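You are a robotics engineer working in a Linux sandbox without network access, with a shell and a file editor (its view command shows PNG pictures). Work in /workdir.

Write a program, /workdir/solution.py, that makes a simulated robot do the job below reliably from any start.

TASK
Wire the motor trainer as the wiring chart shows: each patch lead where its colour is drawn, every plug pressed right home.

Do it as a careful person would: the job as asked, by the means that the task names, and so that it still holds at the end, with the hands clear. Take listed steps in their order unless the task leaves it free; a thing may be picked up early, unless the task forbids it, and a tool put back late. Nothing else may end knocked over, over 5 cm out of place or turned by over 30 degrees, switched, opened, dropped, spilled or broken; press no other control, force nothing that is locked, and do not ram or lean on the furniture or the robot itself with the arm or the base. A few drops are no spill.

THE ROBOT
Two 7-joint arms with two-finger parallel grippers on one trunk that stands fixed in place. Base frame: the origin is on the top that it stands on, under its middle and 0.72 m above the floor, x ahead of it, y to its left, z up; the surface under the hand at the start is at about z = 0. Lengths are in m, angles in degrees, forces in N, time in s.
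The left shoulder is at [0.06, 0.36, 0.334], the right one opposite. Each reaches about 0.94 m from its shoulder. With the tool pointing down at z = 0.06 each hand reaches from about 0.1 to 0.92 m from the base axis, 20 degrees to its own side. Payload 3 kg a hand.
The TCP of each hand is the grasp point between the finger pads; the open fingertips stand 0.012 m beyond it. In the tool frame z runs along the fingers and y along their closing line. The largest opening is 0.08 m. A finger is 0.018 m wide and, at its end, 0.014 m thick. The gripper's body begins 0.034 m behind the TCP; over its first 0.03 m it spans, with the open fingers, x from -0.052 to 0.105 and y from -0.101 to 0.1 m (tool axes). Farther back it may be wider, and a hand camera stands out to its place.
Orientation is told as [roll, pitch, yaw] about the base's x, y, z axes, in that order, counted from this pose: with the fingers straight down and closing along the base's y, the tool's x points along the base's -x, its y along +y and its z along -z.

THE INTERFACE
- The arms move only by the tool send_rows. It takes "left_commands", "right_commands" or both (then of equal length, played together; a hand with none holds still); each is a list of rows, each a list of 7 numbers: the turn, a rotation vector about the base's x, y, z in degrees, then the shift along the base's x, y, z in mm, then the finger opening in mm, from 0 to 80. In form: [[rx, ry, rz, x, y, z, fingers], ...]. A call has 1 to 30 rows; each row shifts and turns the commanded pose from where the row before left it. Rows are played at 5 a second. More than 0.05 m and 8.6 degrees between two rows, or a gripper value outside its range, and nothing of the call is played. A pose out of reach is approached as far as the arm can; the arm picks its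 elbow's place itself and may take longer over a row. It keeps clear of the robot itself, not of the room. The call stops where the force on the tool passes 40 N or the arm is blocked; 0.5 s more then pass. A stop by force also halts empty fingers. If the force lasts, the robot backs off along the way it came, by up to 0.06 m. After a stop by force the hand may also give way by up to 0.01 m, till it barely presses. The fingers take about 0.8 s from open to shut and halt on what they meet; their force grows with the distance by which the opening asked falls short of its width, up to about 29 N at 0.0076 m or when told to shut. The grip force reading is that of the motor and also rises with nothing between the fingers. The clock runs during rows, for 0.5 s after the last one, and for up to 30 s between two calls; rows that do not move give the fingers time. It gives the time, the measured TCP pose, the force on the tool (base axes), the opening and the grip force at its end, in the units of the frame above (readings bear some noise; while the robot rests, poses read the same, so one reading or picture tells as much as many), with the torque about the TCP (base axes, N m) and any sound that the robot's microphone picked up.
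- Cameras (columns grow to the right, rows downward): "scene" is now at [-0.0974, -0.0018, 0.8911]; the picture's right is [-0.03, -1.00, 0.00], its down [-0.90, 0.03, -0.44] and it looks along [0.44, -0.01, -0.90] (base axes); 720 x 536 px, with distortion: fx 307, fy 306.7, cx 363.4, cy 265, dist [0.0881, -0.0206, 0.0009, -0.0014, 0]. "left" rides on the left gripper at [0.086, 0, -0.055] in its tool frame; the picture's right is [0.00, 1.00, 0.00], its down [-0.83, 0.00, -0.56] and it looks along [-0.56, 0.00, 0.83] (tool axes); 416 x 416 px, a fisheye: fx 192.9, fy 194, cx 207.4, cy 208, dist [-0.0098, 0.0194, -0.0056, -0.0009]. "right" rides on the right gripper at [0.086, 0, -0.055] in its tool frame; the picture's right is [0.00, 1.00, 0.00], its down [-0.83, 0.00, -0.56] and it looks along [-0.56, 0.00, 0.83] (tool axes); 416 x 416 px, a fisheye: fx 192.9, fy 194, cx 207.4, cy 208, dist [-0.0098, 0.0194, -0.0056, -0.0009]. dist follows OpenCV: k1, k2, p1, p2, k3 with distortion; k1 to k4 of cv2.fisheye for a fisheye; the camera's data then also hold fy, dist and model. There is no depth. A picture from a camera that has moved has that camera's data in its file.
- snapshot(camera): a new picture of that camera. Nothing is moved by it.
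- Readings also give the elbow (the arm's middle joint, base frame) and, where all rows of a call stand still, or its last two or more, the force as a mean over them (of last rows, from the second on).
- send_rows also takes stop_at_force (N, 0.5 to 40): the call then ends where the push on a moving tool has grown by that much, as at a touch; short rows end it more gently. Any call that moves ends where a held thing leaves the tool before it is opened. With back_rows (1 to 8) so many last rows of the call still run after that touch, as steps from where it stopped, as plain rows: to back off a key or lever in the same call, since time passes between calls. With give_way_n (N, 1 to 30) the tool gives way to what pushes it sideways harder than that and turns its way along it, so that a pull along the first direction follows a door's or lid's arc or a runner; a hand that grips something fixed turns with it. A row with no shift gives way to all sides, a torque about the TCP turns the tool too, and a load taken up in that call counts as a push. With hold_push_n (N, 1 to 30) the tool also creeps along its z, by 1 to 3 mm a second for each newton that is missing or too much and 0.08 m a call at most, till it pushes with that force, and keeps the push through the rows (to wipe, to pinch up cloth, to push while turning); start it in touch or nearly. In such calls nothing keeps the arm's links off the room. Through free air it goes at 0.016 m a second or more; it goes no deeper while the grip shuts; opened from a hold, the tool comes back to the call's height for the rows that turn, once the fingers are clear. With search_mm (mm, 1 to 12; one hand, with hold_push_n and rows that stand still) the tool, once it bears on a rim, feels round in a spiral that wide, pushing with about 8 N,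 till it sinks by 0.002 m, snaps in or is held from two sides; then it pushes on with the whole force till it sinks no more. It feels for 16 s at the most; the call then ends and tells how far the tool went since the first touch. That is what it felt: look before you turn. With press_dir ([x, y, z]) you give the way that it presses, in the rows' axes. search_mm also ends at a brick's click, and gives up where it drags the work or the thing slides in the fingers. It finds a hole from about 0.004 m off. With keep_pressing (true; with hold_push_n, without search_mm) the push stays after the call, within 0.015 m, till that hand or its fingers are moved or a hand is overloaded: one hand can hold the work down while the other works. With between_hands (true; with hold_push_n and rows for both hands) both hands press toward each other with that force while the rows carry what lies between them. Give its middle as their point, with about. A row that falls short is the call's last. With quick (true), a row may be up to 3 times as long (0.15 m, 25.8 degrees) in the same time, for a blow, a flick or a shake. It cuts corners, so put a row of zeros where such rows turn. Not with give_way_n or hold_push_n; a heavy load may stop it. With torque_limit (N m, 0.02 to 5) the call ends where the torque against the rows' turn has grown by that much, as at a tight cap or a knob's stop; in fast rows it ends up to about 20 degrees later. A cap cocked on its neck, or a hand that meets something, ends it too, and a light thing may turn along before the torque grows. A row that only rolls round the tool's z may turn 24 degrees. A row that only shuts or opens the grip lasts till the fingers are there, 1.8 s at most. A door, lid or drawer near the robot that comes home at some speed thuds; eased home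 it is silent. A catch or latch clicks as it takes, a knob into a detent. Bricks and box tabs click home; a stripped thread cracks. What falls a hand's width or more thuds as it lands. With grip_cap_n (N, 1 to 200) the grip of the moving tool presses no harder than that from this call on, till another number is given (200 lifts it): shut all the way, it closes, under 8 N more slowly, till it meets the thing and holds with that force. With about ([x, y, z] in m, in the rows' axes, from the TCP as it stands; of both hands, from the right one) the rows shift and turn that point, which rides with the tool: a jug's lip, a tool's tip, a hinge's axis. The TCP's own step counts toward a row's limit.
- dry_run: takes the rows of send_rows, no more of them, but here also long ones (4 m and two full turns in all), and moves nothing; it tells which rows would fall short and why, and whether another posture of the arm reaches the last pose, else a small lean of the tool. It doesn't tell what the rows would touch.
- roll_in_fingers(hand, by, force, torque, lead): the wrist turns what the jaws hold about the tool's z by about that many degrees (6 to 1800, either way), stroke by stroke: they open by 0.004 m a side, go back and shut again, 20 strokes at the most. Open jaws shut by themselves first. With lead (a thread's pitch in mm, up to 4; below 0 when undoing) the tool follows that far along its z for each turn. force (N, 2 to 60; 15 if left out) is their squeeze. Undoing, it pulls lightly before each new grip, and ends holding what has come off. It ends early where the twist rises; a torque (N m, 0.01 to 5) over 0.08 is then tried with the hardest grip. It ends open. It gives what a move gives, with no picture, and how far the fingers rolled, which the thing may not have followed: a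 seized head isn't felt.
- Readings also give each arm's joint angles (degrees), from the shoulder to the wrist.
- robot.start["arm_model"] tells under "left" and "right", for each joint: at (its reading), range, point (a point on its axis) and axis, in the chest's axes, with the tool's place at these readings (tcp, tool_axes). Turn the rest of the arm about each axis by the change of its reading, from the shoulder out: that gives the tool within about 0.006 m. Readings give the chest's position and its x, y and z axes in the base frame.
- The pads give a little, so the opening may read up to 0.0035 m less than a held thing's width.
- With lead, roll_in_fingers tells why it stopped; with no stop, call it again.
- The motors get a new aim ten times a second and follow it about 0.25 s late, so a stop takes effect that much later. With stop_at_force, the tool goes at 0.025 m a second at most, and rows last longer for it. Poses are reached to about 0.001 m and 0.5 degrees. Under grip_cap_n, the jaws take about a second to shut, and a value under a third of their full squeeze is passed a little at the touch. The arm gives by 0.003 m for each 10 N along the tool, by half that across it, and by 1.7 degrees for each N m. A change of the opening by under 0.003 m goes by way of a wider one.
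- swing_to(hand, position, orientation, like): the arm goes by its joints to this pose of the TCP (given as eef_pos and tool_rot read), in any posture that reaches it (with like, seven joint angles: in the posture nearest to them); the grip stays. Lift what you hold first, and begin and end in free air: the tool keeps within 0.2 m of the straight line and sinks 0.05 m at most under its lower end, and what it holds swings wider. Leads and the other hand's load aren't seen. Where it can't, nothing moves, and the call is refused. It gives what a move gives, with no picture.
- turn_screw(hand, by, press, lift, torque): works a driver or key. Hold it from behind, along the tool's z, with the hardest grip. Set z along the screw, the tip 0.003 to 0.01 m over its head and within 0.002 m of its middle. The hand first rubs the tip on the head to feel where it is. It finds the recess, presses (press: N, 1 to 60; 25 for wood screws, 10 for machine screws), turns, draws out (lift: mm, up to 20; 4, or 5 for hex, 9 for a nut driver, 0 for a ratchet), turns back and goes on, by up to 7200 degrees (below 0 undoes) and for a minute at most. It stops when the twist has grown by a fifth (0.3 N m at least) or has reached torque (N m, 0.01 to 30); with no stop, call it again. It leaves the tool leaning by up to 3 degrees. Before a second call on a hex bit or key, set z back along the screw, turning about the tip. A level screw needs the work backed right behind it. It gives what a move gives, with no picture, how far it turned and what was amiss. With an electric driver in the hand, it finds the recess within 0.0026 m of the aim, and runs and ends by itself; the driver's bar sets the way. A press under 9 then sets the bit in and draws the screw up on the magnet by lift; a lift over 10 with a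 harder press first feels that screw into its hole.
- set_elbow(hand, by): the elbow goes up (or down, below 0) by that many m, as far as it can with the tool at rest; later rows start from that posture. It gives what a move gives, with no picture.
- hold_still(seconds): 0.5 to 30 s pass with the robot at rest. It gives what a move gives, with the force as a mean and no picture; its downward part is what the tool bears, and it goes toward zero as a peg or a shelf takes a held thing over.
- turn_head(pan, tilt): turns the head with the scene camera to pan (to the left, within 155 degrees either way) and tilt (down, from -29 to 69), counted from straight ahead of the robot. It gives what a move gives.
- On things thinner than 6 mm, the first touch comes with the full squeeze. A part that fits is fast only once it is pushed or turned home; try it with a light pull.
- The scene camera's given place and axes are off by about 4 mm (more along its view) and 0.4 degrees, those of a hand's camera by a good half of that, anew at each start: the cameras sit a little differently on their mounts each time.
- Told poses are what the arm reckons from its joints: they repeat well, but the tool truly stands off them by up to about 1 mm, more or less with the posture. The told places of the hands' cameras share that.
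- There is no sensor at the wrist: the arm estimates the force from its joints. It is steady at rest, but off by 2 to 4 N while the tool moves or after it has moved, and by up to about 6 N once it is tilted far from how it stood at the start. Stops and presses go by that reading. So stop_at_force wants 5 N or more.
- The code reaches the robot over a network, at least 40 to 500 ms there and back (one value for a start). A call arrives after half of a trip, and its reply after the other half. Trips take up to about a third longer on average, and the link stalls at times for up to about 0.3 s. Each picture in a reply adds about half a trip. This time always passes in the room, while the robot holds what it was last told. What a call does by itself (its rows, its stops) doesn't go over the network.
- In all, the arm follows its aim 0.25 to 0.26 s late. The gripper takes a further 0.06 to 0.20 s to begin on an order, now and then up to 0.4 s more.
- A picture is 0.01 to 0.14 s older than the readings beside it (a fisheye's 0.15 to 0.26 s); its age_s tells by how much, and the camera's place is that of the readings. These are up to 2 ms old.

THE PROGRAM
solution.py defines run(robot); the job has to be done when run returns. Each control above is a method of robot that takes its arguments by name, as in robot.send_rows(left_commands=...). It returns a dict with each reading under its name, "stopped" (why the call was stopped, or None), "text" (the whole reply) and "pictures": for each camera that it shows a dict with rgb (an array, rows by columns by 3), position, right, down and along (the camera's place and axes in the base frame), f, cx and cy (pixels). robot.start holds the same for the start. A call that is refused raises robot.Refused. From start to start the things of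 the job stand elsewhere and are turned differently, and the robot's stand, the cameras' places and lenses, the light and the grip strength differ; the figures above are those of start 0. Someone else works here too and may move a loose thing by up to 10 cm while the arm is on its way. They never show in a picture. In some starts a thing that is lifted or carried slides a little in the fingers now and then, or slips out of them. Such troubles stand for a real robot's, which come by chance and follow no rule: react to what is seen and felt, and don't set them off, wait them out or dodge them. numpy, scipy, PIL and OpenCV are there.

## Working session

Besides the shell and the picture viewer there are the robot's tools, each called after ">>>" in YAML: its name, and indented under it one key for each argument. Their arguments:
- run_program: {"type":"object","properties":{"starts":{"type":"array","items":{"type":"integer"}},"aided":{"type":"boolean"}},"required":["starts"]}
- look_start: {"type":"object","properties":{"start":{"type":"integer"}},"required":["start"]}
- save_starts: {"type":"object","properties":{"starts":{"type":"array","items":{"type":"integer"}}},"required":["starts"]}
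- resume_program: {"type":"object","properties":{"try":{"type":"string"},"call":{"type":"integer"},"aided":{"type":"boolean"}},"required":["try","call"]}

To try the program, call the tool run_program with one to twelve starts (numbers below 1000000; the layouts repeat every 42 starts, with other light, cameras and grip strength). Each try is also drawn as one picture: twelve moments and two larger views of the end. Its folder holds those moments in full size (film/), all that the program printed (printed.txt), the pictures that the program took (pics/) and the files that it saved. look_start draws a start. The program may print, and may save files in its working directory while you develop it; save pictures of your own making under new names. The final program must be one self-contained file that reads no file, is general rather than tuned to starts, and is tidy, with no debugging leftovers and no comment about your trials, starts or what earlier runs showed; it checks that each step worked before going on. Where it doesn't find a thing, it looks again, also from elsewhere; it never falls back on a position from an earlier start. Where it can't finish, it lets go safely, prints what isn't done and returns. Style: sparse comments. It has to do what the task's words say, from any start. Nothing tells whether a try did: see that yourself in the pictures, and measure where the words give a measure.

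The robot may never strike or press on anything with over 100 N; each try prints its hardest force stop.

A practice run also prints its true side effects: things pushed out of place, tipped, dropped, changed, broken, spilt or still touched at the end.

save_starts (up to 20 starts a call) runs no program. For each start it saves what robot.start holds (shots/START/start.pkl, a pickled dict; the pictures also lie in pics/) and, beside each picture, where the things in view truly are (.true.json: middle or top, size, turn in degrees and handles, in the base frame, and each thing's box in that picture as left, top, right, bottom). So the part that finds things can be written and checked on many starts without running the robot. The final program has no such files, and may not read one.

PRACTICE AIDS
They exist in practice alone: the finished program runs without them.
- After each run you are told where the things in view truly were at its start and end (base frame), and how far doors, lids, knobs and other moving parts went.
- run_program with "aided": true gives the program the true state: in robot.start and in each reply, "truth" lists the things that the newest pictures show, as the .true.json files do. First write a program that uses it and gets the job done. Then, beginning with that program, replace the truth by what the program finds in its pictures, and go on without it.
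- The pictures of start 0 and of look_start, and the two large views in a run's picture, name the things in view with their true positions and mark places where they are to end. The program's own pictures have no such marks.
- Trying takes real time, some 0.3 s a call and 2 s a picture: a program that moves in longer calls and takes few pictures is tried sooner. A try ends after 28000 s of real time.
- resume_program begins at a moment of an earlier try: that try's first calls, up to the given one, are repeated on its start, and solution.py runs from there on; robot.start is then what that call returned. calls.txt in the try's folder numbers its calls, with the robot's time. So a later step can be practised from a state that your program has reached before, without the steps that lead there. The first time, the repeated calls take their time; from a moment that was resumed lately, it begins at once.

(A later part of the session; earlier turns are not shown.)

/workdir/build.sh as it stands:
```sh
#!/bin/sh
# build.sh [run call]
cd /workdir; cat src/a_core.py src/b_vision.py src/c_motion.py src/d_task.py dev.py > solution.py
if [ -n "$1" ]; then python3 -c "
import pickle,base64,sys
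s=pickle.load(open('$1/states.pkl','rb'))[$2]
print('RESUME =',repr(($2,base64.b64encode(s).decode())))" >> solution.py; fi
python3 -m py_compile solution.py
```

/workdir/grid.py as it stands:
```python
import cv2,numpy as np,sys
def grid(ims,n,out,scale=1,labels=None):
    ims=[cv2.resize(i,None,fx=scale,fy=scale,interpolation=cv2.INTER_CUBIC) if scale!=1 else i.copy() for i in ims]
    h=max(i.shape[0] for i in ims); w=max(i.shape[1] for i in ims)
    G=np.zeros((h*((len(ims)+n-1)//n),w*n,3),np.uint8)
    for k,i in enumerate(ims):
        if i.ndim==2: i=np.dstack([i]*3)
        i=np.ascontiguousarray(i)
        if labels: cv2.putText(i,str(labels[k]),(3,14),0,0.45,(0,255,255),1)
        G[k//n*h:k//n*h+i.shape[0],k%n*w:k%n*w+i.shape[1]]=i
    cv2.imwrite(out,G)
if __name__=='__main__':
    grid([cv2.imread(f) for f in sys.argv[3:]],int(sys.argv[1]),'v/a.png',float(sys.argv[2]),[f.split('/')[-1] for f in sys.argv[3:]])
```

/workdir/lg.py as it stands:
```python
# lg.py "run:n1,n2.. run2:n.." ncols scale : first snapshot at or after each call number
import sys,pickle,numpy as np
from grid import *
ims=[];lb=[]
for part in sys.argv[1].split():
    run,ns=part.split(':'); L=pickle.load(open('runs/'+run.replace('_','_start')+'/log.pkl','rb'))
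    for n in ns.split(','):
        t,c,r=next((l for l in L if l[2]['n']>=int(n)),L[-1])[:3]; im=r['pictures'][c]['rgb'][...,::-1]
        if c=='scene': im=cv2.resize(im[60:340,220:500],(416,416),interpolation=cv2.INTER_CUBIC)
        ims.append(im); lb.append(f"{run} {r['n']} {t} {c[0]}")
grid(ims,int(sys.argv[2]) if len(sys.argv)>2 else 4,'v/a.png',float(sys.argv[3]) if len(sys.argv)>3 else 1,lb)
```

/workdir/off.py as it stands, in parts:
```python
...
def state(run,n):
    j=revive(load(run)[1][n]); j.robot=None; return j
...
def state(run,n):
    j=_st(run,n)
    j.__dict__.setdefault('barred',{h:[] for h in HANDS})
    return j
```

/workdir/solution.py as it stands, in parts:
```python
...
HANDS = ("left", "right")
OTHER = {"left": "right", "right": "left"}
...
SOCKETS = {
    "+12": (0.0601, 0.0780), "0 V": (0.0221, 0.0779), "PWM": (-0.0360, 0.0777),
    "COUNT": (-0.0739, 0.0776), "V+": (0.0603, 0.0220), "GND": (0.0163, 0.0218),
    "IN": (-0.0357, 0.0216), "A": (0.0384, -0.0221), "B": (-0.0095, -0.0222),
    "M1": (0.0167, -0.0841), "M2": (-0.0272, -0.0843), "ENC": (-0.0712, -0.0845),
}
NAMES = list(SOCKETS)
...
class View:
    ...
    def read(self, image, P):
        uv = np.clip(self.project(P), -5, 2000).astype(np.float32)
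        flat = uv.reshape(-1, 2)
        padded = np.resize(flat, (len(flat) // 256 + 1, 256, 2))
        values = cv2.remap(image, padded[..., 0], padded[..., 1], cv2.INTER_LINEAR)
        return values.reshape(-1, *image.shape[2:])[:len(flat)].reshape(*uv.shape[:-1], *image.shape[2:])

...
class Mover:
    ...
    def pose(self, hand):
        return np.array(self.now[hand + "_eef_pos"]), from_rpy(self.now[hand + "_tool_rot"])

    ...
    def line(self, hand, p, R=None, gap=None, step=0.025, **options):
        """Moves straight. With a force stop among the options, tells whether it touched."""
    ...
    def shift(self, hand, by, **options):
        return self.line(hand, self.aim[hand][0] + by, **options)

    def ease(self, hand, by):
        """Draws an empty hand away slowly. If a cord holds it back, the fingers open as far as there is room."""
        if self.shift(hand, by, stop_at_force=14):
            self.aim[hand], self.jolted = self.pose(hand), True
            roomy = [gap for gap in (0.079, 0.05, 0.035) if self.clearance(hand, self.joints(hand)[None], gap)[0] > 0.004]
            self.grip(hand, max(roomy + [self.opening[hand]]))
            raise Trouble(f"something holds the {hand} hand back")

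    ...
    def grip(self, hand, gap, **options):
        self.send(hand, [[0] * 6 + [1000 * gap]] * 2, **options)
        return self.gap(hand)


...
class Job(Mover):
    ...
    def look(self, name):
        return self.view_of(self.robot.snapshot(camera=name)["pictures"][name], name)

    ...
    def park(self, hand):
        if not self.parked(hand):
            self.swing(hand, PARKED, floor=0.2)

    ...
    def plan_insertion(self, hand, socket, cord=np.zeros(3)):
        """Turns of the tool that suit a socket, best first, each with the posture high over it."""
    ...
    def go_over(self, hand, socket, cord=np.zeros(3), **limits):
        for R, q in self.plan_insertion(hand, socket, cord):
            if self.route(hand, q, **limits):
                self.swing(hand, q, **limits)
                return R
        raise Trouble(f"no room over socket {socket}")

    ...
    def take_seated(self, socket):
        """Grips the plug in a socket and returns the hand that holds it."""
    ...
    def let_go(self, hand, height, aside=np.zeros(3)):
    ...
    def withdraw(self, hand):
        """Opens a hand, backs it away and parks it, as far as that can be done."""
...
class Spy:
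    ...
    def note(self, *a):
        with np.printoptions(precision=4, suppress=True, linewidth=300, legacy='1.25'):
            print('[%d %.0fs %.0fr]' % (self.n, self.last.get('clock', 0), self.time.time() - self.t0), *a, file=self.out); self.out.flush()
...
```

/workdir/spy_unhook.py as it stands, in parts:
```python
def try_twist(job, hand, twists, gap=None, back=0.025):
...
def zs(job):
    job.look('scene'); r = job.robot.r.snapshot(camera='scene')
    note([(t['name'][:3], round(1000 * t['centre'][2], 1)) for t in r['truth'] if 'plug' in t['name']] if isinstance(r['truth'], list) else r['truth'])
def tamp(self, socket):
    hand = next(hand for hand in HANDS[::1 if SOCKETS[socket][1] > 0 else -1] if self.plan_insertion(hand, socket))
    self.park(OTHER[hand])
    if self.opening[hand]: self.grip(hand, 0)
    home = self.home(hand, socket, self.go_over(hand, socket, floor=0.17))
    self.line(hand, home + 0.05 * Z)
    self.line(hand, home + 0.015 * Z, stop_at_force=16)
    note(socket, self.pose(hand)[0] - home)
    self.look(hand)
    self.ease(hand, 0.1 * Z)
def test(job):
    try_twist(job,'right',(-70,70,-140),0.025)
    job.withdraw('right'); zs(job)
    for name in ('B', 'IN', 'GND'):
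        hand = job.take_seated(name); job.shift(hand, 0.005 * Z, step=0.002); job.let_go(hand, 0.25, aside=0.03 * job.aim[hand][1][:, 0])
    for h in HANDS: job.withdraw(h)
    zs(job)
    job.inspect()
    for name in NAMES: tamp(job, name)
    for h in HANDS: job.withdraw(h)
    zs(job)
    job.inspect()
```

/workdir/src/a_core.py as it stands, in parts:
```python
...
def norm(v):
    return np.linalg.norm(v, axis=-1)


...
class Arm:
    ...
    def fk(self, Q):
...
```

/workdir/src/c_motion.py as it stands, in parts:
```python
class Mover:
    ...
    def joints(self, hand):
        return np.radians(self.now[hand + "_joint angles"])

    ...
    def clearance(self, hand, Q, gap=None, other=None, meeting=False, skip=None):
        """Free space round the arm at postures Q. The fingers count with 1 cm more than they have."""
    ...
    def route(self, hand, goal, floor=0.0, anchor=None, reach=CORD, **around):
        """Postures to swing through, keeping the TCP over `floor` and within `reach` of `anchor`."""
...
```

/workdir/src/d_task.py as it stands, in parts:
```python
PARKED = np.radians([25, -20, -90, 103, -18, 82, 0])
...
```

View /workdir/v/a.png

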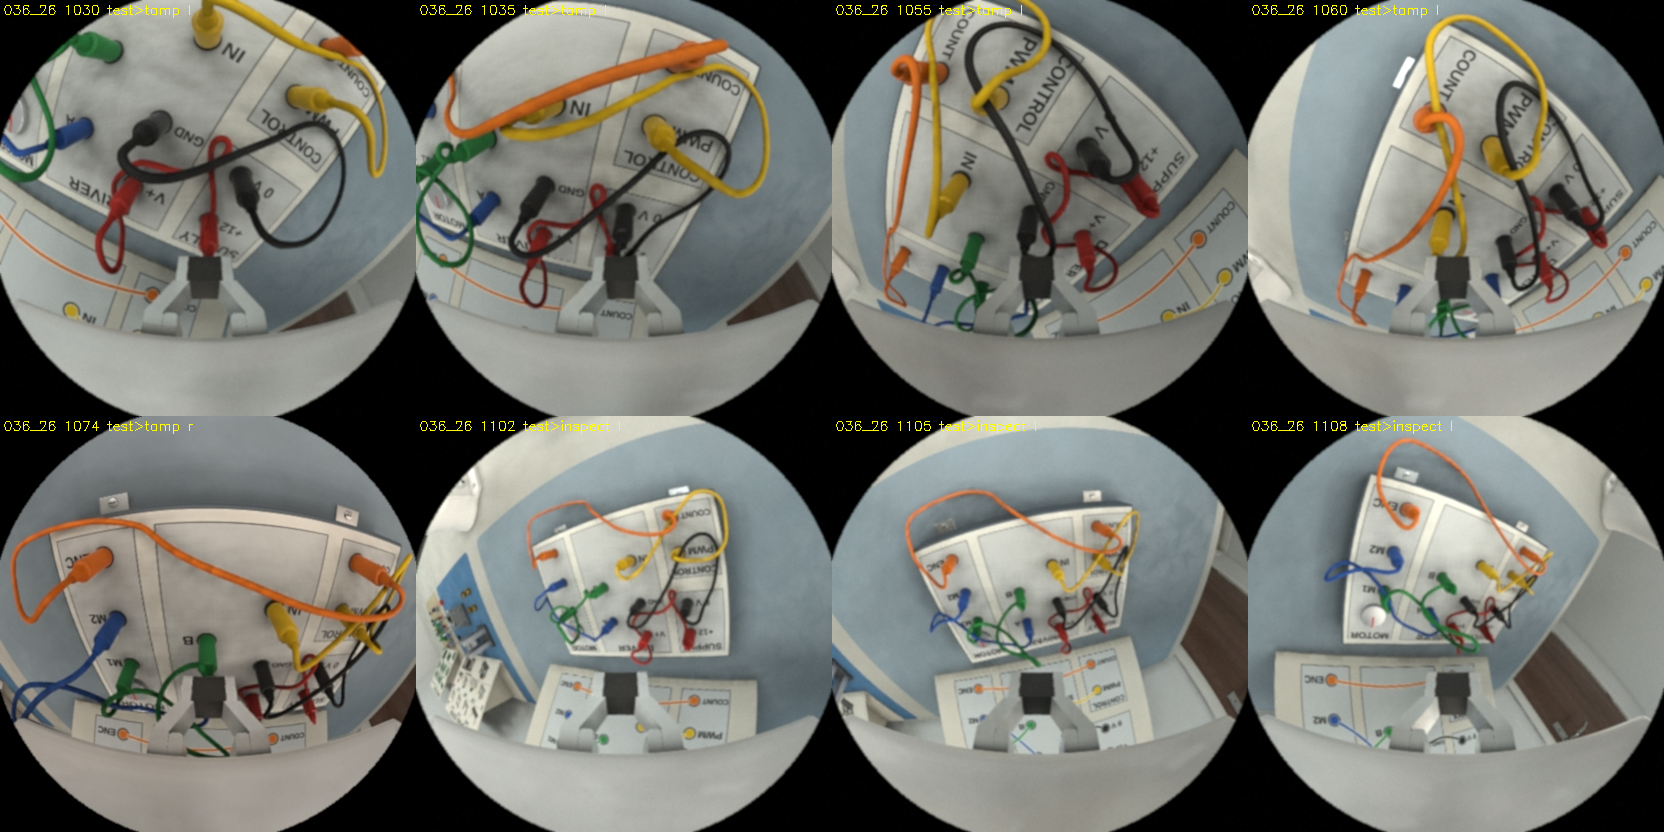

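```bash
cd /workdir && python3 - <<'E'
s=open('spy_unhook.py').read()
s=s[:s.index('def tamp')]+'''def tamp(self, socket):
    hand = next(hand for hand in HANDS[::1 if SOCKETS[socket][1] > 0 else -1] if self.plan_insertion(hand, socket))
    self.park(OTHER[hand])
    if abs(self.opening[hand] - GAP) > 1e-4: self.grip(hand, GAP)
    home = self.home(hand, socket, self.go_over(hand, socket, floor=0.17))
    self.line(hand, home + 0.045 * Z)
    self.line(hand, home + 0.008 * Z, stop_at_force=20)
    note(socket, self.pose(hand)[0] - home, 'snap' in self.now['text'])
    self.look(hand)
    self.ease(hand, 0.1 * Z)
GAP = 0.006
def test(job):
    try_twist(job,'right',(70,-140),0.025)
    job.withdraw('right'); zs(job)
    for name in ('B', 'M2', 'IN', 'GND', 'PWM', 'V+'):
        try:
            hand = job.take_seated(name); job.shift(hand, 0.0055 * Z, step=0.002); job.let_go(hand, 0.25, aside=0.03 * job.aim[hand][1][:, 0])
        except Trouble as t:
            print(t); try_twist(job, hand, (70,-70,140), 0.025)
    for h in HANDS: job.withdraw(h)
    zs(job)
    for name in NAMES: tamp(job, name)
    for h in HANDS: job.withdraw(h)
    zs(job)
'''
open('spy_unhook.py','w').write(s)
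E
./build.sh runs/029_start26 948 && cat spy_unhook.py >> solution.py && echo FIRST=test >> solution.py && python3 -m py_compile solution.py
```

```text
(no output)
```

>>> resume_program:
  try: "029_start26"
  call: 948
  aided: true

```text
start 26: the program ran to its end; ended at 1990 s after 125 calls; force stops 0; side effects: none; picture: runs/037_start26/film.png
truly, at the start (base frame, m): red patch lead middle [0.226, 0.117, 0.003]; red banana plug middle [0.154, 0.082, 0.006], turned -80.0 degrees; red banana plug middle [0.159, 0.052, 0.006], turned -80.0 degrees; black patch lead middle [0.271, 0.234, 0.003]; black banana plug middle [0.178, 0.22, 0.006], turned -72.0 degrees; black banana plug middle [0.187, 0.192, 0.006], turned -72.0 degrees; yellow patch lead middle [0.417, 0.332, 0.003]; yellow banana plug middle [0.324, 0.323, 0.006], turned -75.0 degrees; yellow banana plug middle [0.332, 0.294, 0.006], turned -75.0 degrees; blue patch lead middle [0.465, -0.164, 0.003]; blue banana plug middle [0.378, -0.151, 0.006], turned -97.0 degrees; blue banana plug middle [0.374, -0.181, 0.006], turned -97.0 degrees; green patch lead middle [0.297, -0.125, 0.005]; green banana plug middle [0.209, -0.099, 0.006], turned -71.0 degrees; green banana plug middle [0.219, -0.127, 0.006], turned -71.0 degrees; orange patch lead middle [0.431, -0.253, 0.002]
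truly, at the end (base frame, m): red patch lead middle [0.411, 0.058, 0.058]; red banana plug middle [0.425, 0.098, 0.045], turned 81.0 degrees; red banana plug middle [0.425, 0.042, 0.048], turned 75.0 degrees; black patch lead middle [0.362, 0.104, 0.06]; black banana plug middle [0.381, 0.042, 0.048], turned -97.0 degrees; black banana plug middle [0.387, 0.098, 0.045], turned -1.0 degrees; yellow patch lead middle [0.315, 0.109, 0.061]; yellow banana plug middle [0.329, 0.042, 0.048], turned -75.0 degrees; yellow banana plug middle [0.329, 0.098, 0.047], turned 3.0 degrees; blue patch lead middle [0.331, -0.023, 0.072]; blue banana plug middle [0.403, -0.002, 0.046], turned 156.0 degrees; blue banana plug middle [0.328, -0.075, 0.043], turned 163.0 degrees; green patch lead middle [0.384, -0.026, 0.087]; green banana plug middle [0.355, -0.002, 0.049], turned -154.0 degrees; green banana plug middle [0.381, -0.064, 0.046], turned -179.0 degrees; orange patch lead middle [0.303, -0.021, 0.067]
free at 70
something holds the right hand back
free at 70
, name)
                       ~~~~^^^^^^^^^^^
  File "solution.py", line 2013, in tamp
    self.ease(hand, 0.1 * Z)
    ~~~~~~~~~^^^^^^^^^^^^^^^
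  File "solution.py", line 966, in ease
    raise Trouble(f"something holds the {hand} hand back")
<run_path>.Trouble: something holds the left hand back
```

```bash
cd /workdir && cut -c1-200 runs/037_start26/trace.txt | grep -v "snap [0-9]" | grep -v "r\]     " ; grep "tamp>line.*stopped" runs/037_start26/trace.txt | cut -c1-140
```

```text
[952 1751s 8r] twist 70 [ 19.7  -1.6  28.1 160.4   1.5  20.9 -69.2]
[960 1768s 19r] [('red', 46.0), ('red', 45.0), ('bla', 45.0), ('bla', 46.0), ('yel', 45.0), ('yel', 45.0), ('blu', 45.0), ('blu', 46.0), ('gre', 46.0), ('gre', 46.0)]
[985 1819s 60r] TROUBLE something holds the right hand back
[989 1825s 67r] twist 70 [ 36.9 -10.5  11.1 159.6   3.9  30.6 -71.9]
[1048 1945s 209r] [('red', 46.0), ('red', 48.0), ('bla', 48.0), ('bla', 46.0), ('yel', 48.0), ('yel', 48.0), ('blu', 46.0), ('blu', 42.0), ('gre', 49.0), ('gre', 46.0)]
[1053 1957s 224r] +12 [ 0.0013 -0.0006  0.0285] False
[1058 1967s 241r] 0 V [0.0063 0.0006 0.0299] False
[1063 1977s 260r] PWM [ 0.0031 -0.0001  0.0316] False
[1068 1986s 278r] COUNT [-0.0001 -0.0003  0.0186] False
[1071 1990s 288r] TROUBLE something holds the left hand back
[1071 1990s 288r] Traceback (most recent call last):
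  File "solution.py", line 1969, in run
    if FIRST: FIRST(job); raise Stop()
              ~~~~~^^^^^
  File "solution.py", line 2025, in test
    for name in NAMES: tamp(job, name)
                       ~~~~^^^^^^^^^^^
  File "solution.py", line 2013, in tamp
    self.ease(hand, 0.1 * Z)
    ~~~~~~~~~^^^^^^^^^^^^^^^
  File "solution.py", line 966, in ease
    raise Trouble(f"something holds the {hand} hand back")
<run_path>.Trouble: something holds the left hand back

[1053 1957s 224r]     test>tamp>line l [0.428, 0.0974, 0.0845] [0, 0, 0] F [-2.1, -0.8, 5.4] gap 0.0062 stopped in row 2 (left hand): the fo
[1058 1967s 241r]     test>tamp>line l [0.395, 0.0985, 0.0859] [0, -1, -30] F [1.0, 0.5, 7.7] gap 0.0059 stopped in row 2 (left hand): the f
[1063 1977s 260r]     test>tamp>line l [0.3337, 0.0978, 0.0876] [0, 0, -45] F [4.1, 1.3, 8.6] gap 0.0062 stopped in row 2 (left hand): the f
[1068 1986s 278r]     test>tamp>line l [0.2926, 0.0976, 0.0746] [0, 0, -45] F [-1.6, -1.2, 2.9] gap 0.0074 stopped in row 2 (left hand): the
```

```bash
cd /workdir && awk -F'[][ ]' '$2>=972 && $2<=995' runs/037_start26/trace.txt | cut -c1-190; awk -F'[][ ]' '$2>=940 && $2<=950' runs/029_start26/trace.txt | cut -c1-190; python3 lg.py "037_26:972,986,990,992" 4 1.0
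```

```text
[972 1796s 39r]     test>let_go>rise>ease>line r [0.3286, 0.0133, 0.2524] [0, 0, -30] F [-0.1, -0.8, -0.9] gap 0.0196 
[973 1797s 40r]     test>let_go>settle r [0.3286, 0.0134, 0.2523] [0, 0, -30] F [-0.2, -1.0, -0.9] gap 0.0196 
[974 1797s 40r] snap 3 right test>let_go
[975 1798s 41r]     test>take_seated>grip r [0.3286, 0.0134, 0.2523] [0, 0, -30] F [-0.1, -0.9, -0.9] gap 0.0196 
[976 1801s 42r]     test>take_seated>go_over>swing r [0.3383, -0.0637, 0.1361] [0, 0, 45] F [-0.5, 1.2, 0.1] gap 0.0196 
[977 1802s 43r]     test>take_seated>line r [0.3371, -0.0632, 0.0962] [0, 0, 45] F [0.0, 0.4, 2.2] gap 0.0196 
[978 1804s 45r]     test>take_seated>line r [0.3368, -0.0637, 0.0582] [0, 0, 45] F [-1.1, 0.5, 1.1] gap 0.0196 
[979 1806s 46r]     test>take_seated>grip r [0.337, -0.0639, 0.058] [0, 0, 45] F [-1.0, 0.2, 0.5] gap 0.011 
[980 1807s 47r]     test>line r [0.3372, -0.0638, 0.0628] [0, 0, 45] F [-1.3, 0.7, -3.1] gap 0.011 
[981 1808s 49r]     test>let_go>grip r [0.3373, -0.0638, 0.0641] [0, 0, 45] F [-1.4, 0.6, 0.3] gap 0.02 
[982 1810s 50r]     test>let_go>ease>line r [0.3368, -0.0638, 0.0886] [0, 0, 45] F [-1.4, -1.0, -1.5] gap 0.02 
[983 1812s 53r]     test>let_go>ease>line r [0.3158, -0.0846, 0.1233] [0, 0, 45] F [-0.7, 0.0, -0.5] gap 0.02 
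[984 1816s 57r]     test>let_go>rise>ease>line r [0.3173, -0.083, 0.1925] [1, 0, 46] F [3.2, 5.9, -6.5] gap 0.0198 heard: pop stopped in row 4 (right hand): the force on the tool changed by 
[985 1819s 60r]     test>let_go>rise>ease>grip r [0.3185, -0.0806, 0.1898] [2, -1, 46] F [1.8, 6.8, -6.8] gap 0.0784 
[985 1819s 60r] TROUBLE something holds the right hand back
[986 1820s 61r]     test>try_twist>go r [0.3165, -0.0845, 0.1684] [-2, 1, 45] F [0.9, 1.5, -0.5] gap 0.0788 
[987 1822s 63r]     test>try_twist>grip r [0.3163, -0.0848, 0.1687] [-2, 1, 45] F [0.8, -0.3, 1.1] gap 0.025 
[988 1825s 66r]     test>try_twist>go r [0.3179, -0.0809, 0.1647] [0, 0, 116] F [0.5, -1.0, 1.5] gap 0.025 
[989 1825s 66r] snap 4 right test>try_twist
[989 1825s 67r] twist 70 [ 36.9 -10.5  11.1 159.6   3.9  30.6 -71.9]
[990 1830s 71r]     test>try_twist>line r [0.3177, -0.0812, 0.276] [0, 0, 116] F [1.7, 0.1, -1.0] gap 0.025 
[991 1830s 71r] snap 5 right test>try_twist
[992 1835s 74r]     test>take_seated>park>swing r [0.3268, -0.6871, 0.5055] [7, -4, -4] F [0.8, -0.9, 0.7] gap 0.025 
[993 1837s 74r]     test>take_seated>park>swing r [0.2085, -0.8941, 0.4127] [3, 4, -61] F [-0.7, 0.3, 0.9] gap 0.025 
[994 1838s 75r]     test>take_seated>grip l [0.2085, 0.8948, 0.4126] [-2, 4, 61] F [-0.2, 1.6, 0.4] gap 0.0199 
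[995 1841s 76r]     test>take_seated>go_over>swing l [0.2726, 0.7594, 0.413] [1, -3, 9] F [-0.9, -0.4, -0.3] gap 0.0199 
[940 1729s 1572r]     press_again>take_seated>line r [0.337, -0.0636, 0.0965] [0, 0, 45] F [-0.2, -0.2, 1.0] gap 0.0205 
[941 1732s 1575r]     press_again>take_seated>line r [0.337, -0.0637, 0.0575] [0, 0, 45] F [-0.4, -0.5, 1.0] gap 0.0204 
[942 1733s 1576r]     press_again>take_seated>grip r [0.3369, -0.0637, 0.0576] [0, 0, 45] F [-0.7, 0.0, 1.4] gap 0.0109 
[943 1734s 1578r]     press_again>line r [0.3373, -0.0636, 0.0576] [0, 0, 45] F [0.2, -0.2, 1.3] gap 0.0109 stopped in row 1 (right hand): the force on the tool changed by as much as was ask
[944 1735s 1579r]     press_again>let_go>grip r [0.3373, -0.0636, 0.0576] [0, 0, 45] F [-0.3, -0.3, 1.1] gap 0.0199 
[945 1737s 1581r]     press_again>let_go>ease>line r [0.3366, -0.0639, 0.0824] [0, 0, 45] F [0.9, -0.3, -2.0] gap 0.0198 
[946 1740s 1584r]     press_again>let_go>ease>line r [0.3161, -0.0847, 0.1169] [0, 0, 45] F [0.1, 1.0, -0.4] gap 0.0199 
[947 1742s 1587r]     press_again>let_go>rise>ease>line r [0.3161, -0.0842, 0.1456] [0, 0, 45] F [1.0, 1.2, -7.6] gap 0.0198 stopped in row 2 (right hand): the force on the tool changed by a
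[948 1745s 1590r]     press_again>let_go>rise>ease>grip r [0.3157, -0.0822, 0.1406] [0, 0, 46] F [-0.9, 5.1, -7.4] gap 0.0784 
[948 1745s 1590r] TROUBLE something holds the right hand back
[949 1746s 1592r]     recover>withdraw>ease>line r [0.3142, -0.0816, 0.1438] [1, 0, 46] F [-1.0, 5.9, -11.3] gap 0.0784 stopped in row 1 (right hand): the force on the tool changed by as muc
[950 1748s 1593r]     recover>withdraw>ease>grip r [0.3154, -0.082, 0.1438] [1, 0, 46] F [-0.6, 6.4, -12.8] gap 0.0782 
[950 1748s 1593r] TROUBLE something holds the right hand back
```

View /workdir/v/a.png

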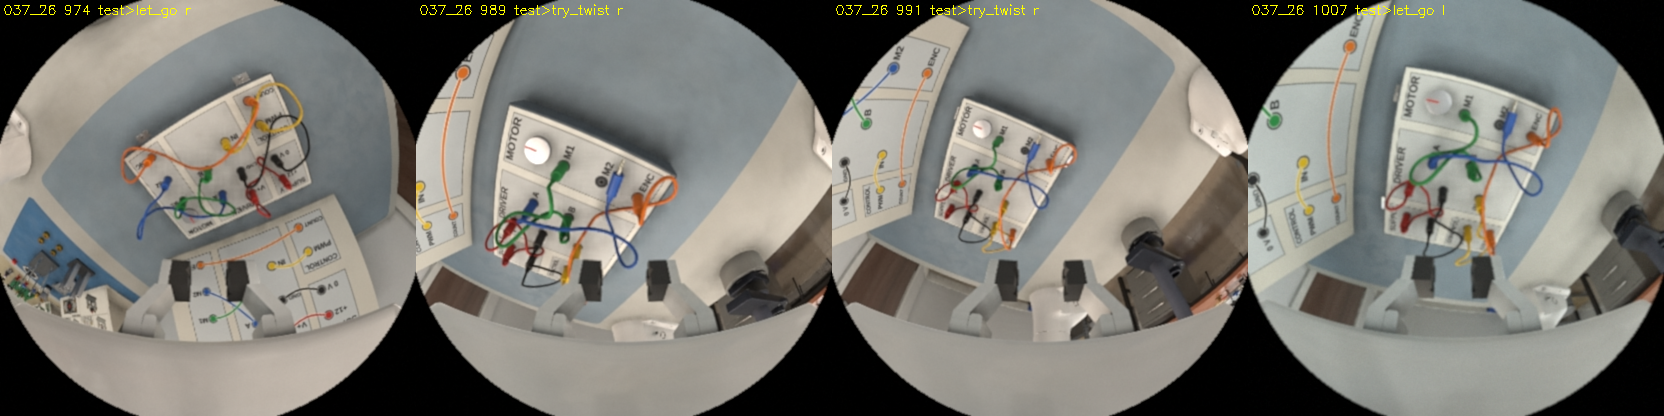

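```bash
cd /workdir && for r in runs/027* runs/028* runs/029*; do echo "== $r $(grep -c . $r/trace.txt) : $(grep -E 'TROUBLE|pop' $r/trace.txt | grep -v 'pull>' | sed -E 's/^\[([0-9]+)[^]]*\] *(TROUBLE)?/\1/' | cut -c1-60 | uniq -f1 -c | head -14 | tr -s ' ' | tr '\n' ';')"; done; grep -n "press_again" -m1 runs/029*/trace.txt | cut -c1-70
```

```text
== runs/027_start14 1162 :  1 116 the blue plug was missed; 3 485 the fingers met something beside the green plug;
== runs/027_start15 985 :  2 139 something holds the right hand back; 1 142recover>withdraw>ease>line r [0.413, 0.0163, 0.1924] [-3,; 1 144 something holds the right hand back; 1 332 the right arm did not get where it was sent;
== runs/027_start18 1108 :  1 243 no free way for the left arm; 1 320 the left arm did not get where it was sent; 2 322 no free way for the left arm; 1 505 the left arm did not get where it was sent; 3 508 no free way for the left arm; 1 512 the left arm did not get where it was sent; 1 512 no place to lay the green plug; 1 536 no free way for the right arm; 1 669 the left arm did not get where it was sent;
== runs/027_start19 1079 :  1 309 no place for the hands to meet; 2 309 no free way for the right arm; 1 855 no free way for the left arm;
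== runs/027_start2 934 :  1 178 the fingers met something beside the blue plug; 1 375 the right arm did not get where it was sent;
== runs/027_start27 1460 :  3 53 the fingers met something beside the black plug; 1 248 no room to take the black plug; 1 327 the fingers met something beside the red plug; 1 354 the fingers met something beside the blue plug; 7 642 no free way for the left arm; 1 910 the yellow plug was missed; 1 933 no room to take the yellow plug; 3 936 no free way for the left arm; 1 940 the left arm did not get where it was sent; 2 940 no free way for the left arm; 1 1000 the red plug was missed; 2 1073 the fingers met something beside the red plug; 2 1215 the fingers met something beside the yellow plug;
== runs/027_start3 865 : 
== runs/027_start7 943 :  1 411 the right arm did not get where it was sent; 1 606 no free way for the right arm;
== runs/028_start11 846 :  1 480 the yellow plug was missed;
== runs/028_start19 1008 :  1 370 the green plug was missed; 2 514 the fingers met something beside the green plug;
== runs/028_start20 900 :  1 390 no free way for the right arm; 1 702 the right arm did not get where it was sent;
== runs/028_start25 938 : 
== runs/028_start38 1432 :  1 519 the right arm did not get where it was sent; 3 521 something holds the right hand back; 1 526recover>withdraw>rise>ease>line r [0.2679, 0.0633, 0.1282; 3 527 something holds the right hand back; 1 753hand_over>swing l [0.3494, 0.2334, 0.1534] [-22, -29, -10; 1 753 the left arm did not get where it was sent; 1 980 the orange plug has turned in the fingers;
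== runs/028_start7 819 :  2 456 something holds the left hand back;
== runs/029_start17 1968 :  1 999 the plug has shifted in the fingers; 1 1028 the red plug was missed; 1 1125insert>let_go>rise>ease>line r [0.4324, 0.2263, 0.2652] ; 1 1190 the red lead cannot be taken anywhere; 1 1240 no place to look from; 1 1297 the red lead cannot be taken anywhere; 3 1336 no place to look from; 2 1381 the red lead cannot be taken anywhere; 2 1436 no place to look from; 1 1475 the red lead cannot be taken anywhere; 6 1513 no place to look from;
== runs/029_start21 1095 :  3 594 the orange lead cannot be taken anywhere;
== runs/029_start24 1229 :  4 467 no free way for the left arm; 1 927 the plug in socket B was missed;
== runs/029_start26 1394 :  2 948 something holds the right hand back; 1 951recover>withdraw>ease>line r [0.3159, -0.0826, 0.1544] [0; 5 952 something holds the right hand back; 1 962recover>withdraw r [0.3511, -0.0907, 0.2304] [15, -2, 44]; 1 962 the right arm did not get where it was sent;
== runs/029_start38 1521 :  4 850 something holds the left hand back; 1 857recover>withdraw>line l [0.3197, 0.1653, 0.1993] [-4, -3,; 1 858recover>withdraw l [0.2073, 0.8943, 0.4128] [-3, 4, 61] F; 1 885 the fingers met something beside the yellow plug; 7 1020 something holds the right hand back; 1 1034recover>withdraw r [0.3163, 0.0366, 0.194] [-6, -2, 73] ; 1 1034 the right arm did not get where it was sent; 1 1059 the yellow plug was missed;
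== runs/029_start6 1050 : 
runs/029_start17/trace.txt:1807:[1582 2668s 2404r]     press_again>tak
runs/029_start21/trace.txt:904:[782 1486s 1344r]     press_again>take_
runs/029_start24/trace.txt:1034:[882 1567s 1560r]     press_again>take
runs/029_start26/trace.txt:932:[810 1455s 1376r]     press_again>take_
runs/029_start38/trace.txt:953:[824 1513s 1394r]     press_again>take_
runs/029_start6/trace.txt:861:[748 1453s 1340r]     press_again>take_s
```

```bash
cd /workdir && awk -F'[][ ]' '$2>=450 && $2<=466' runs/028_start7/trace.txt | cut -c1-170; echo; awk -F'[][ ]' '$2>=134 && $2<=150' runs/027_start15/trace.txt | cut -c1-170; echo;  awk -F'[][ ]' '$2>=1118 && $2<=1128' runs/029_start17/trace.txt | cut -c1-170; echo; awk -F'[][ ]' '$2>=460 && $2<=476' runs/029_start24/trace.txt | cut -c1-170
```

```text
[450 924s 855r]     insert>press>line l [0.3554, -0.0004, 0.0793] [0, 0, -60] F [1.3, 0.5, -1.4] gap 0.0106 
[451 926s 859r]     insert>press>line l [0.3557, -0.0026, 0.0572] [0, 0, -60] F [-0.1, -1.7, 1.0] gap 0.0106 heard: snap stopped in row 2 (left hand): the force on the to
[451 926s 859r] short [ 0.0006 -0.0016  0.0002] True
[452 928s 862r]     insert>let_go>grip l [0.3557, -0.0005, 0.0574] [0, 0, -60] F [1.6, -0.6, 0.8] gap 0.0196 
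[453 930s 865r]     insert>let_go>ease>line l [0.3549, 0.0001, 0.0822] [0, 0, -60] F [1.6, -1.4, -1.7] gap 0.0196 
[454 933s 869r]     insert>let_go>ease>line l [0.3401, 0.0253, 0.1166] [0, 0, -60] F [2.3, -1.4, -1.5] gap 0.0196 
[455 936s 872r]     insert>let_go>rise>ease>line l [0.3416, 0.0247, 0.1461] [0, -1, -60] F [5.5, -7.5, -6.4] gap 0.0196 stopped in row 2 (left hand): the force on the too
[456 938s 875r]     insert>let_go>rise>ease>grip l [0.3422, 0.0238, 0.1442] [-1, -1, -61] F [2.7, -2.1, -1.2] gap 0.0794 
[456 938s 875r] TROUBLE something holds the left hand back
[457 940s 877r]     recover>withdraw>ease>line l [0.3414, 0.0245, 0.1575] [-1, 0, -61] F [0.3, 0.0, -1.2] gap 0.0796 stopped in row 1 (left hand): the force on the tool c
[458 942s 878r]     recover>withdraw>ease>grip l [0.3413, 0.0253, 0.1582] [0, 0, -60] F [0.6, -0.2, -1.6] gap 0.0796 
[458 942s 878r] TROUBLE something holds the left hand back
[459 945s 879r]     recover>withdraw>ease>line l [0.3409, 0.0257, 0.2091] [0, 0, -60] F [1.1, -0.3, -3.1] gap 0.0796 
[460 949s 881r]     recover>withdraw>rise>ease>line l [0.3401, 0.0264, 0.302] [0, 0, -60] F [0.2, 1.6, 0.1] gap 0.0796 
[461 951s 881r]     recover>withdraw>grip l [0.3402, 0.0264, 0.3018] [0, 0, -60] F [0.7, 0.9, -0.1] gap 0.0796 
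[462 953s 883r]     recover>withdraw>park>swing l [0.4171, 0.1501, 0.3938] [-2, -4, -42] F [0.8, -0.9, -1.9] gap 0.0796 
[463 956s 884r]     recover>withdraw>park>swing l [0.2552, 0.7664, 0.4735] [-5, 0, 40] F [0.7, -1.3, 0.3] gap 0.0796 
[464 959s 885r]     recover>withdraw>park>swing l [0.2078, 0.8941, 0.4125] [-2, 4, 61] F [1.7, 0.1, 0.6] gap 0.0796 
[465 963s 888r]     choose>locate>survey>swing r [0.4146, -0.3112, 0.3741] [-14, -9, -12] F [-2.1, 1.3, -1.4] gap 0.0224 
[466 966s 890r]     choose>locate>survey>swing r [0.2268, 0.2356, 0.173] [-2, 7, 31] F [-1.2, 1.1, -0.2] gap 0.0224 

[134 219s 207r]     insert>press>line r [0.4037, -0.001, 0.0556] [0, 0, -135] F [-0.7, -0.1, 3.0] gap 0.0116 heard: snap stopped in row 2 (right hand): the force on the t
[134 219s 207r] short [0.0003 0.0007 0.0001] True
[135 220s 208r]     insert>let_go>grip r [0.403, -0.0023, 0.0557] [0, 0, -135] F [0.1, 1.1, 2.6] gap 0.0196 
[136 222s 209r]     insert>let_go>ease>line r [0.4033, -0.0022, 0.0799] [0, 0, -135] F [0.8, 0.1, 1.1] gap 0.0196 
[137 225s 212r]     insert>let_go>ease>line r [0.4248, 0.019, 0.1153] [0, 0, -135] F [-1.3, -0.7, -0.7] gap 0.0196 
[138 227s 214r]     insert>let_go>rise>ease>line r [0.4212, 0.0176, 0.1411] [0, 0, -135] F [-1.3, -1.1, -3.7] gap 0.0196 stopped in row 2 (right hand): the force on the t
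[139 229s 216r]     insert>let_go>rise>ease>grip r [0.4194, 0.0172, 0.1372] [-1, -1, -135] F [-5.0, 0.5, -5.5] gap 0.0784 
[139 229s 216r] TROUBLE something holds the right hand back
[140 231s 218r]     recover>withdraw>ease>line r [0.4143, 0.0168, 0.1441] [-2, -2, -136] F [-3.5, -0.6, -6.3] gap 0.0784 stopped in row 1 (right hand): the force on the t
[141 232s 219r]     recover>withdraw>ease>grip r [0.4142, 0.0168, 0.1442] [-2, -2, -136] F [-3.7, -0.5, -6.6] gap 0.0784 
[141 232s 219r] TROUBLE something holds the right hand back
[142 234s 222r]     recover>withdraw>ease>line r [0.413, 0.0163, 0.1924] [-3, -2, -136] F [-8.4, -3.2, -9.2] gap 0.0784 heard: pop 
[143 236s 224r]     recover>withdraw>rise>ease>line r [0.4097, 0.0155, 0.2082] [-4, -2, -137] F [0.7, 0.3, 2.2] gap 0.0792 stopped in row 2 (right hand): the force on the
[144 237s 225r]     recover>withdraw>rise>ease>grip r [0.4092, 0.0152, 0.2071] [-4, -2, -137] F [1.0, 0.6, 2.8] gap 0.0792 
[144 237s 225r] TROUBLE something holds the right hand back
[145 244s 227r]     recover>withdraw>rise>ease>line r [0.4086, 0.0151, 0.3485] [-4, -2, -137] F [0.5, -0.3, -0.4] gap 0.0792 
[146 245s 227r]     recover>withdraw>grip r [0.4087, 0.015, 0.3483] [-4, -2, -137] F [0.7, -0.2, -0.4] gap 0.0792 
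[147 248s 229r]     recover>withdraw>park>swing><genexpr> r [0.4204, -0.4234, 0.4848] [-6, -2, 78] F [-0.3, 1.0, 1.2] gap 0.0792 
[148 251s 230r]     recover>withdraw>park>swing><genexpr> r [0.2074, -0.8949, 0.4131] [2, 4, -61] F [1.9, -0.3, 1.8] gap 0.0792 
[149 255s 232r]     inspect>swing><genexpr> l [0.3907, 0.3072, 0.3053] [-19, 1, -9] F [0.5, 0.3, -0.6] gap 0.0216 
[150 257s 233r]     inspect>swing><genexpr> l [0.3895, 0.0738, 0.185] [-22, 7, -24] F [-1.4, 0.6, 1.0] gap 0.0216 

[1118 1933s 1929r]     insert>sweep>through r [0.4245, 0.1979, 0.0735] [0, 0, -105] F [-1.1, 2.0, -1.1] gap 0.0108 
[1119 1933s 1930r] snap 154 right insert
[1120 1934s 1931r]     insert>press>line r [0.4244, 0.1977, 0.0747] [0, 0, -105] F [-0.2, -0.3, -1.0] gap 0.0108 
[1121 1936s 1934r]     insert>press>line r [0.4252, 0.1988, 0.0546] [0, 0, -105] F [-0.1, 3.1, 1.0] gap 0.0108 heard: snap stopped in row 2 (right hand): the force on the
[1121 1936s 1934r] short [0.0006 0.0011 0.0004] True
[1122 1938s 1936r]     insert>let_go>grip r [0.4249, 0.1978, 0.0553] [0, 0, -105] F [2.1, 1.3, 2.2] gap 0.02 
[1123 1939s 1938r]     insert>let_go>ease>line r [0.4251, 0.1978, 0.0785] [0, 0, -105] F [0.8, 1.1, -2.8] gap 0.02 
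[1124 1942s 1941r]     insert>let_go>ease>line r [0.4321, 0.2244, 0.1085] [0, 0, -105] F [1.3, -4.3, -12.2] gap 0.0196 
[1125 1948s 1947r]     insert>let_go>rise>ease>line r [0.4324, 0.2263, 0.2652] [0, 0, -105] F [0.7, 0.9, -2.6] gap 0.02 heard: pop 
[1126 1949s 1947r]     insert>let_go>settle r [0.4324, 0.2263, 0.2649] [0, 0, -105] F [0.0, 1.0, -1.9] gap 0.02 
[1127 1949s 1948r] snap 155 right insert>let_go
[1128 1953s 1952r]     inspect>park>swing r [0.374, -0.2787, 0.3718] [4, 21, 123] F [1.4, 1.0, -0.8] gap 0.02 

[460 786s 758r]     hand_over>settle r [0.425, -0.1028, 0.5138] [40, 19, 16] F [0.5, -0.1, -1.9] gap 0.0255 
[461 786s 759r] snap 65 right hand_over
[461 786s 759r] in hand [ 0.0016 -0.002  -0.0389] 0.6994821567030796
[461 786s 759r] roll 135
[462 788s 761r]     hand_over>line r [0.418, -0.0876, 0.5221] [18, 42, -30] F [1.1, -0.5, -1.1] gap 0.0255 
[463 789s 761r]     hand_over>line r [0.4143, -0.0749, 0.4911] [18, 42, -29] F [0.7, 1.0, -1.5] gap 0.0255 
[464 791s 763r]     hand_over>line r [0.4107, -0.0626, 0.4619] [18, 42, -29] F [1.8, -1.2, -0.7] gap 0.0255 
[465 792s 764r]     hand_over>grip r [0.4108, -0.0627, 0.462] [18, 42, -29] F [2.5, -1.1, -0.4] gap 0.0109 
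[466 794s 765r]     hand_over>grip l [0.3972, -0.037, 0.4421] [-34, -55, -45] F [-3.1, -0.6, 0.6] gap 0.0216 
[467 797s 767r]     hand_over>ease>line l [0.3926, 0.0157, 0.4705] [-34, -55, -45] F [-1.6, -0.8, 1.2] gap 0.0216 
[467 797s 768r] TROUBLE no free way for the left arm
[468 799s 770r]     recover>withdraw>grip l [0.3925, 0.0156, 0.4704] [-34, -55, -45] F [-1.7, -1.6, 1.1] gap 0.079 
[468 799s 771r] TROUBLE no free way for the left arm
[469 801s 772r]     recover>withdraw>grip l [0.3925, 0.0156, 0.4704] [-34, -55, -45] F [-1.9, -1.6, 0.9] gap 0.079 
[469 801s 773r] TROUBLE no free way for the left arm
[470 803s 774r]     recover>withdraw>grip l [0.3925, 0.0156, 0.4704] [-34, -55, -45] F [-1.7, -1.7, 1.2] gap 0.079 
[470 803s 775r] TROUBLE no free way for the left arm
[471 805s 776r]     recover>withdraw>line l [0.3925, 0.0156, 0.4704] [-34, -55, -45] F [-1.7, -1.8, 1.3] gap 0.079 
[472 812s 782r]     recover>withdraw l [0.2078, 0.8942, 0.4123] [-2, 4, 61] F [-0.8, -0.9, -0.3] gap 0.079 
[473 819s 792r]     recover>put_down>swing r [0.1806, 0.1206, 0.4618] [0, -30, -115] F [0.7, 1.0, -1.1] gap 0.0112 
[474 823s 796r]     recover>put_down>line r [0.1809, 0.1206, 0.0524] [0, -30, -115] F [-0.9, -0.3, -0.6] gap 0.0112 
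[475 824s 798r]     recover>put_down>line r [0.1811, 0.121, 0.037] [0, -30, -115] F [0.7, 0.0, -1.2] gap 0.0112 
[476 826s 798r]     recover>put_down>let_go>grip r [0.1811, 0.1209, 0.037] [0, -30, -115] F [1.0, -0.3, -1.1] gap 0.02 
```

```bash
cd /workdir && cat off.py && cat ed.py && cat > t31.py <<'E'
from off import *
j=state('029_start24',467)
h='left'
q=j.joints(h); print(np.degrees(q).round(), np.degrees(j.joints('right')).round())
print('clear',j.clearance(h,q[None]), j.clearance(h,q[None],meeting=True), j.clearance(h,q[None],other=False))
t=np.linspace(0,1,25)[:,None]
Q=q*(1-t)+PARKED*t
print(j.clearance(h,Q).round(3)); print(j.clearance(h,Q,other=False).round(3))
P=j.arms[h].fk(Q)[0]; print(P.round(2)[::3]); print(norm(P-(P[0]*(1-t)+P[-1]*t)).max())
print(sum(j.route(h,PARKED,0.2) is not None for _ in range(6)))
E
python3 t31.py
```

```text
# offline access to a logged run: from off import *; job,view=at('runs/X',snap_index)
import pickle,numpy as np
exec(''.join(open('/workdir/'+f).read() for f in ('src/a_core.py','src/b_vision.py','src/c_motion.py','src/d_task.py','dev.py')))
note=lambda *a:print(*a)
np.set_printoptions(precision=4,suppress=True,linewidth=200,legacy='1.25')
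_c={}
def load(run):
    if run not in _c: _c[run]=pickle.load(open(run+'/log.pkl','rb')),pickle.load(open(run+'/states.pkl','rb'))
    return _c[run]
def state(run,n):
    j=revive(load(run)[1][n]); j.robot=None; return j
def at(run,i):
    t,c,r=load(run)[0][i]; j=state(run,r['n']); return j,j.view_of(r['pictures'][c],c)
_st=state
def state(run,n):
    j=_st(run,n)
    j.__dict__.setdefault('barred',{h:[] for h in HANDS})
    return j
# helper: replace a whole method / text in src files
import re
def rep(f,old,new):
    s=open('src/'+f).read(); assert s.count(old)==1,(s.count(old),old); open('src/'+f,'w').write(s.replace(old,new))
def method(f,name,new):
    s=open('src/'+f).read(); m=re.search(r'^( *)def %s\('%name,s,re.M); ind=m.group(1)
    e=re.compile(r'\n\n+(?= {0,%d}\S)'%len(ind)).search(s,m.end()); end=e.start()+1 if e else len(s)
    new=new.strip('\n')+'\n' if new.strip() else ''
    if not new: end=e.end()
    open('src/'+f,'w').write(s[:m.start()]+new+s[end:])Traceback (most recent call last):
  File "/workdir/t31.py", line 2, in <module>
    j=state('029_start24',467)
  File "/workdir/off.py", line 16, in state
    j=_st(run,n)
  File "/workdir/off.py", line 11, in state
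    j=revive(load(run)[1][n]); j.robot=None; return j
             ~~~~^^^^^
  File "/workdir/off.py", line 8, in load
    if run not in _c: _c[run]=pickle.load(open(run+'/log.pkl','rb')),pickle.load(open(run+'/states.pkl','rb'))
                                          ~~~~^^^^^^^^^^^^^^^^^^^^^
FileNotFoundError: [Errno 2] No such file or directory: '029_start24/log.pkl'
```

```bash
cd /workdir && sed -i "s/'029_start24'/'runs\/029_start24'/" t31.py && python3 t31.py
```

```text
[ 122.  -50.  -62.  117.  160.  -33. -185.] [ 15. -16.   6. 122.  45.  88.  50.]
clear [0.0106] [0.0106] [0.0106]
[ 0.011  0.011  0.012  0.013  0.014  0.014  0.015  0.003 -0.007 -0.012 -0.012 -0.007  0.002  0.015  0.02   0.02   0.021  0.021  0.022  0.022  0.023  0.023  0.024  0.024  0.024]
[ 0.011  0.011  0.012  0.013  0.014  0.014  0.015  0.003 -0.007 -0.012 -0.012 -0.007  0.002  0.015  0.02   0.02   0.021  0.021  0.022  0.022  0.023  0.023  0.024  0.024  0.024]
[[0.39 0.02 0.47]
 [0.56 0.11 0.48]
 [0.67 0.25 0.52]
 [0.71 0.39 0.56]
 [0.7  0.51 0.58]
 [0.65 0.62 0.56]
 [0.56 0.72 0.51]
 [0.42 0.83 0.45]
 [0.21 0.89 0.41]]
0.4299256161670314
0
```

```bash
cd /workdir && for x in 028_start20:390 027_start19:855 027_start27:642 027_start27:936 027_start18:243 027_start18:536 027_start7:606; do r=${x%:*}; n=${x#*:}; echo "== $x"; awk -F'[][ ]' -v n=$n '$2>=n-1 && $2<=n+1' runs/$r/trace.txt | cut -c1-150 | head -6; done
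```

```text
== 028_start20:390
[389 676s 682r]     pick>line r [0.1454, -0.0301, 0.0541] [0, 10, 171] F [-0.4, -1.7, -1.0] gap 0.0023 
[390 678s 684r]     pick>rise>line r [0.1449, -0.03, 0.1198] [0, 10, 171] F [-1.1, -0.4, 0.5] gap 0.0023 
[390 678s 699r] TROUBLE no free way for the right arm
[391 696s 711r]     recover>put_down>swing r [0.2419, -0.0607, 0.1581] [0, 10, 164] F [-0.2, -1.1, 0.7] gap 0.0023 
== 027_start19:855
[854 1619s 2030r]     hand_over>swing><genexpr> r [0.2945, -0.1308, 0.1408] [0, -45, 133] F [-1.6, -3.6, -2.4] gap 0.0024 
[855 1621s 2032r]     hand_over>grip l [0.2075, 0.8947, 0.4126] [-3, 4, 61] F [0.0, 0.8, 1.5] gap 0.0258 
[855 1621s 2033r] TROUBLE no free way for the left arm
[856 1626s 2041r]     recover>put_down>swing><genexpr> r [0.4253, -0.2141, 0.12] [0, 12, 142] F [-0.9, -1.3, -1.1] gap 0.0024 
== 027_start27:642
[641 1079s 811r]     drag_by_cord>put_down>swing><genexpr> l [0.3734, 0.3515, 0.1803] [-3, 20, 129] F [2.8, -0.6, -3.6] gap 0.0018 
[641 1079s 812r] REFUSED swing_to drag_by_cord>put_down>swing><genexpr> it found no way there; nothing moved {'hand': 'left', 'position': [0.433164838
[642 1081s 814r]     drag_by_cord>put_down>swing><genexpr> l [0.4014, 0.3835, 0.2176] [-9, 28, 140] F [2.9, -0.4, -2.7] gap 0.0018 
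[642 1081s 814r] REFUSED swing_to drag_by_cord>put_down>swing><genexpr> it found no way there; nothing moved {'hand': 'left', 'position': [0.433164838
[642 1081s 814r] TROUBLE no free way for the left arm
[642 1081s 817r] REFUSED swing_to recover>put_down>swing><genexpr> it found no way there; nothing moved {'hand': 'left', 'position': [0.39635605603931
== 027_start27:936
[935 1623s 1419r]     recover>withdraw>rise>ease>line l [0.1178, 0.1516, 0.1402] [0, 15, 30] F [2.6, 1.3, -3.6] gap 0.0223 
[936 1624s 1420r]     recover>withdraw>grip l [0.1178, 0.1516, 0.1401] [0, 15, 30] F [2.8, 1.3, -3.4] gap 0.0795 
[936 1624s 1421r] TROUBLE no free way for the left arm
[937 1626s 1422r]     recover>withdraw>rise>ease>line l [0.1176, 0.1518, 0.15] [0, 15, 30] F [3.8, 0.5, -3.6] gap 0.0795 
== 027_start18:243
[242 393s 327r]     hand_over>swing><genexpr> r [0.3267, -0.1602, 0.1702] [1, -40, 131] F [1.2, -0.3, 2.4] gap 0.003 
[243 394s 329r]     hand_over>grip l [0.2076, 0.8946, 0.4125] [-2, 4, 61] F [-1.7, 0.3, 1.5] gap 0.0255 
[243 394s 330r] TROUBLE no free way for the left arm
[244 400s 337r]     recover>put_down>swing><genexpr> r [0.4689, -0.202, 0.073] [0, 12, 166] F [2.0, 0.3, 2.4] gap 0.003 
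== 027_start18:536
[535 933s 779r]     pick>line r [0.2746, -0.1733, 0.0546] [0, -8, 57] F [1.9, 1.5, 0.5] gap 0.0025 
[536 933s 780r]     pick>rise>line r [0.2744, -0.1731, 0.07] [0, -8, 57] F [0.6, 0.5, 0.0] gap 0.0025 
[536 933s 781r] REFUSED swing_to hand_over>swing><genexpr> it found no way there; nothing moved {'hand': 'right', 'position': [0.37696902930529236, -0
[536 933s 782r] REFUSED swing_to hand_over>swing><genexpr> it found no way there; nothing moved {'hand': 'right', 'position': [0.3617333251043249, -0.
[536 933s 782r] REFUSED swing_to hand_over>swing><genexpr> it found no way there; nothing moved {'hand': 'right', 'position': [0.3233762016994511, -0.
[536 933s 782r] TROUBLE no free way for the right arm
== 027_start7:606
[605 1250s 1227r]     hand_over>swing><genexpr> l [0.3192, 0.2037, 0.1496] [-21, -49, -138] F [0.9, 1.7, -2.6] gap 0.0024 
[606 1251s 1229r]     hand_over>grip r [0.2076, -0.8941, 0.4127] [2, 4, -61] F [0.4, 1.0, 0.2] gap 0.0264 
[606 1251s 1231r] TROUBLE no free way for the right arm
[607 1258s 1238r]     recover>put_down>swing><genexpr> l [0.4282, 0.2427, 0.1201] [0, 12, -130] F [0.7, 2.4, -1.3] gap 0.0024 
```

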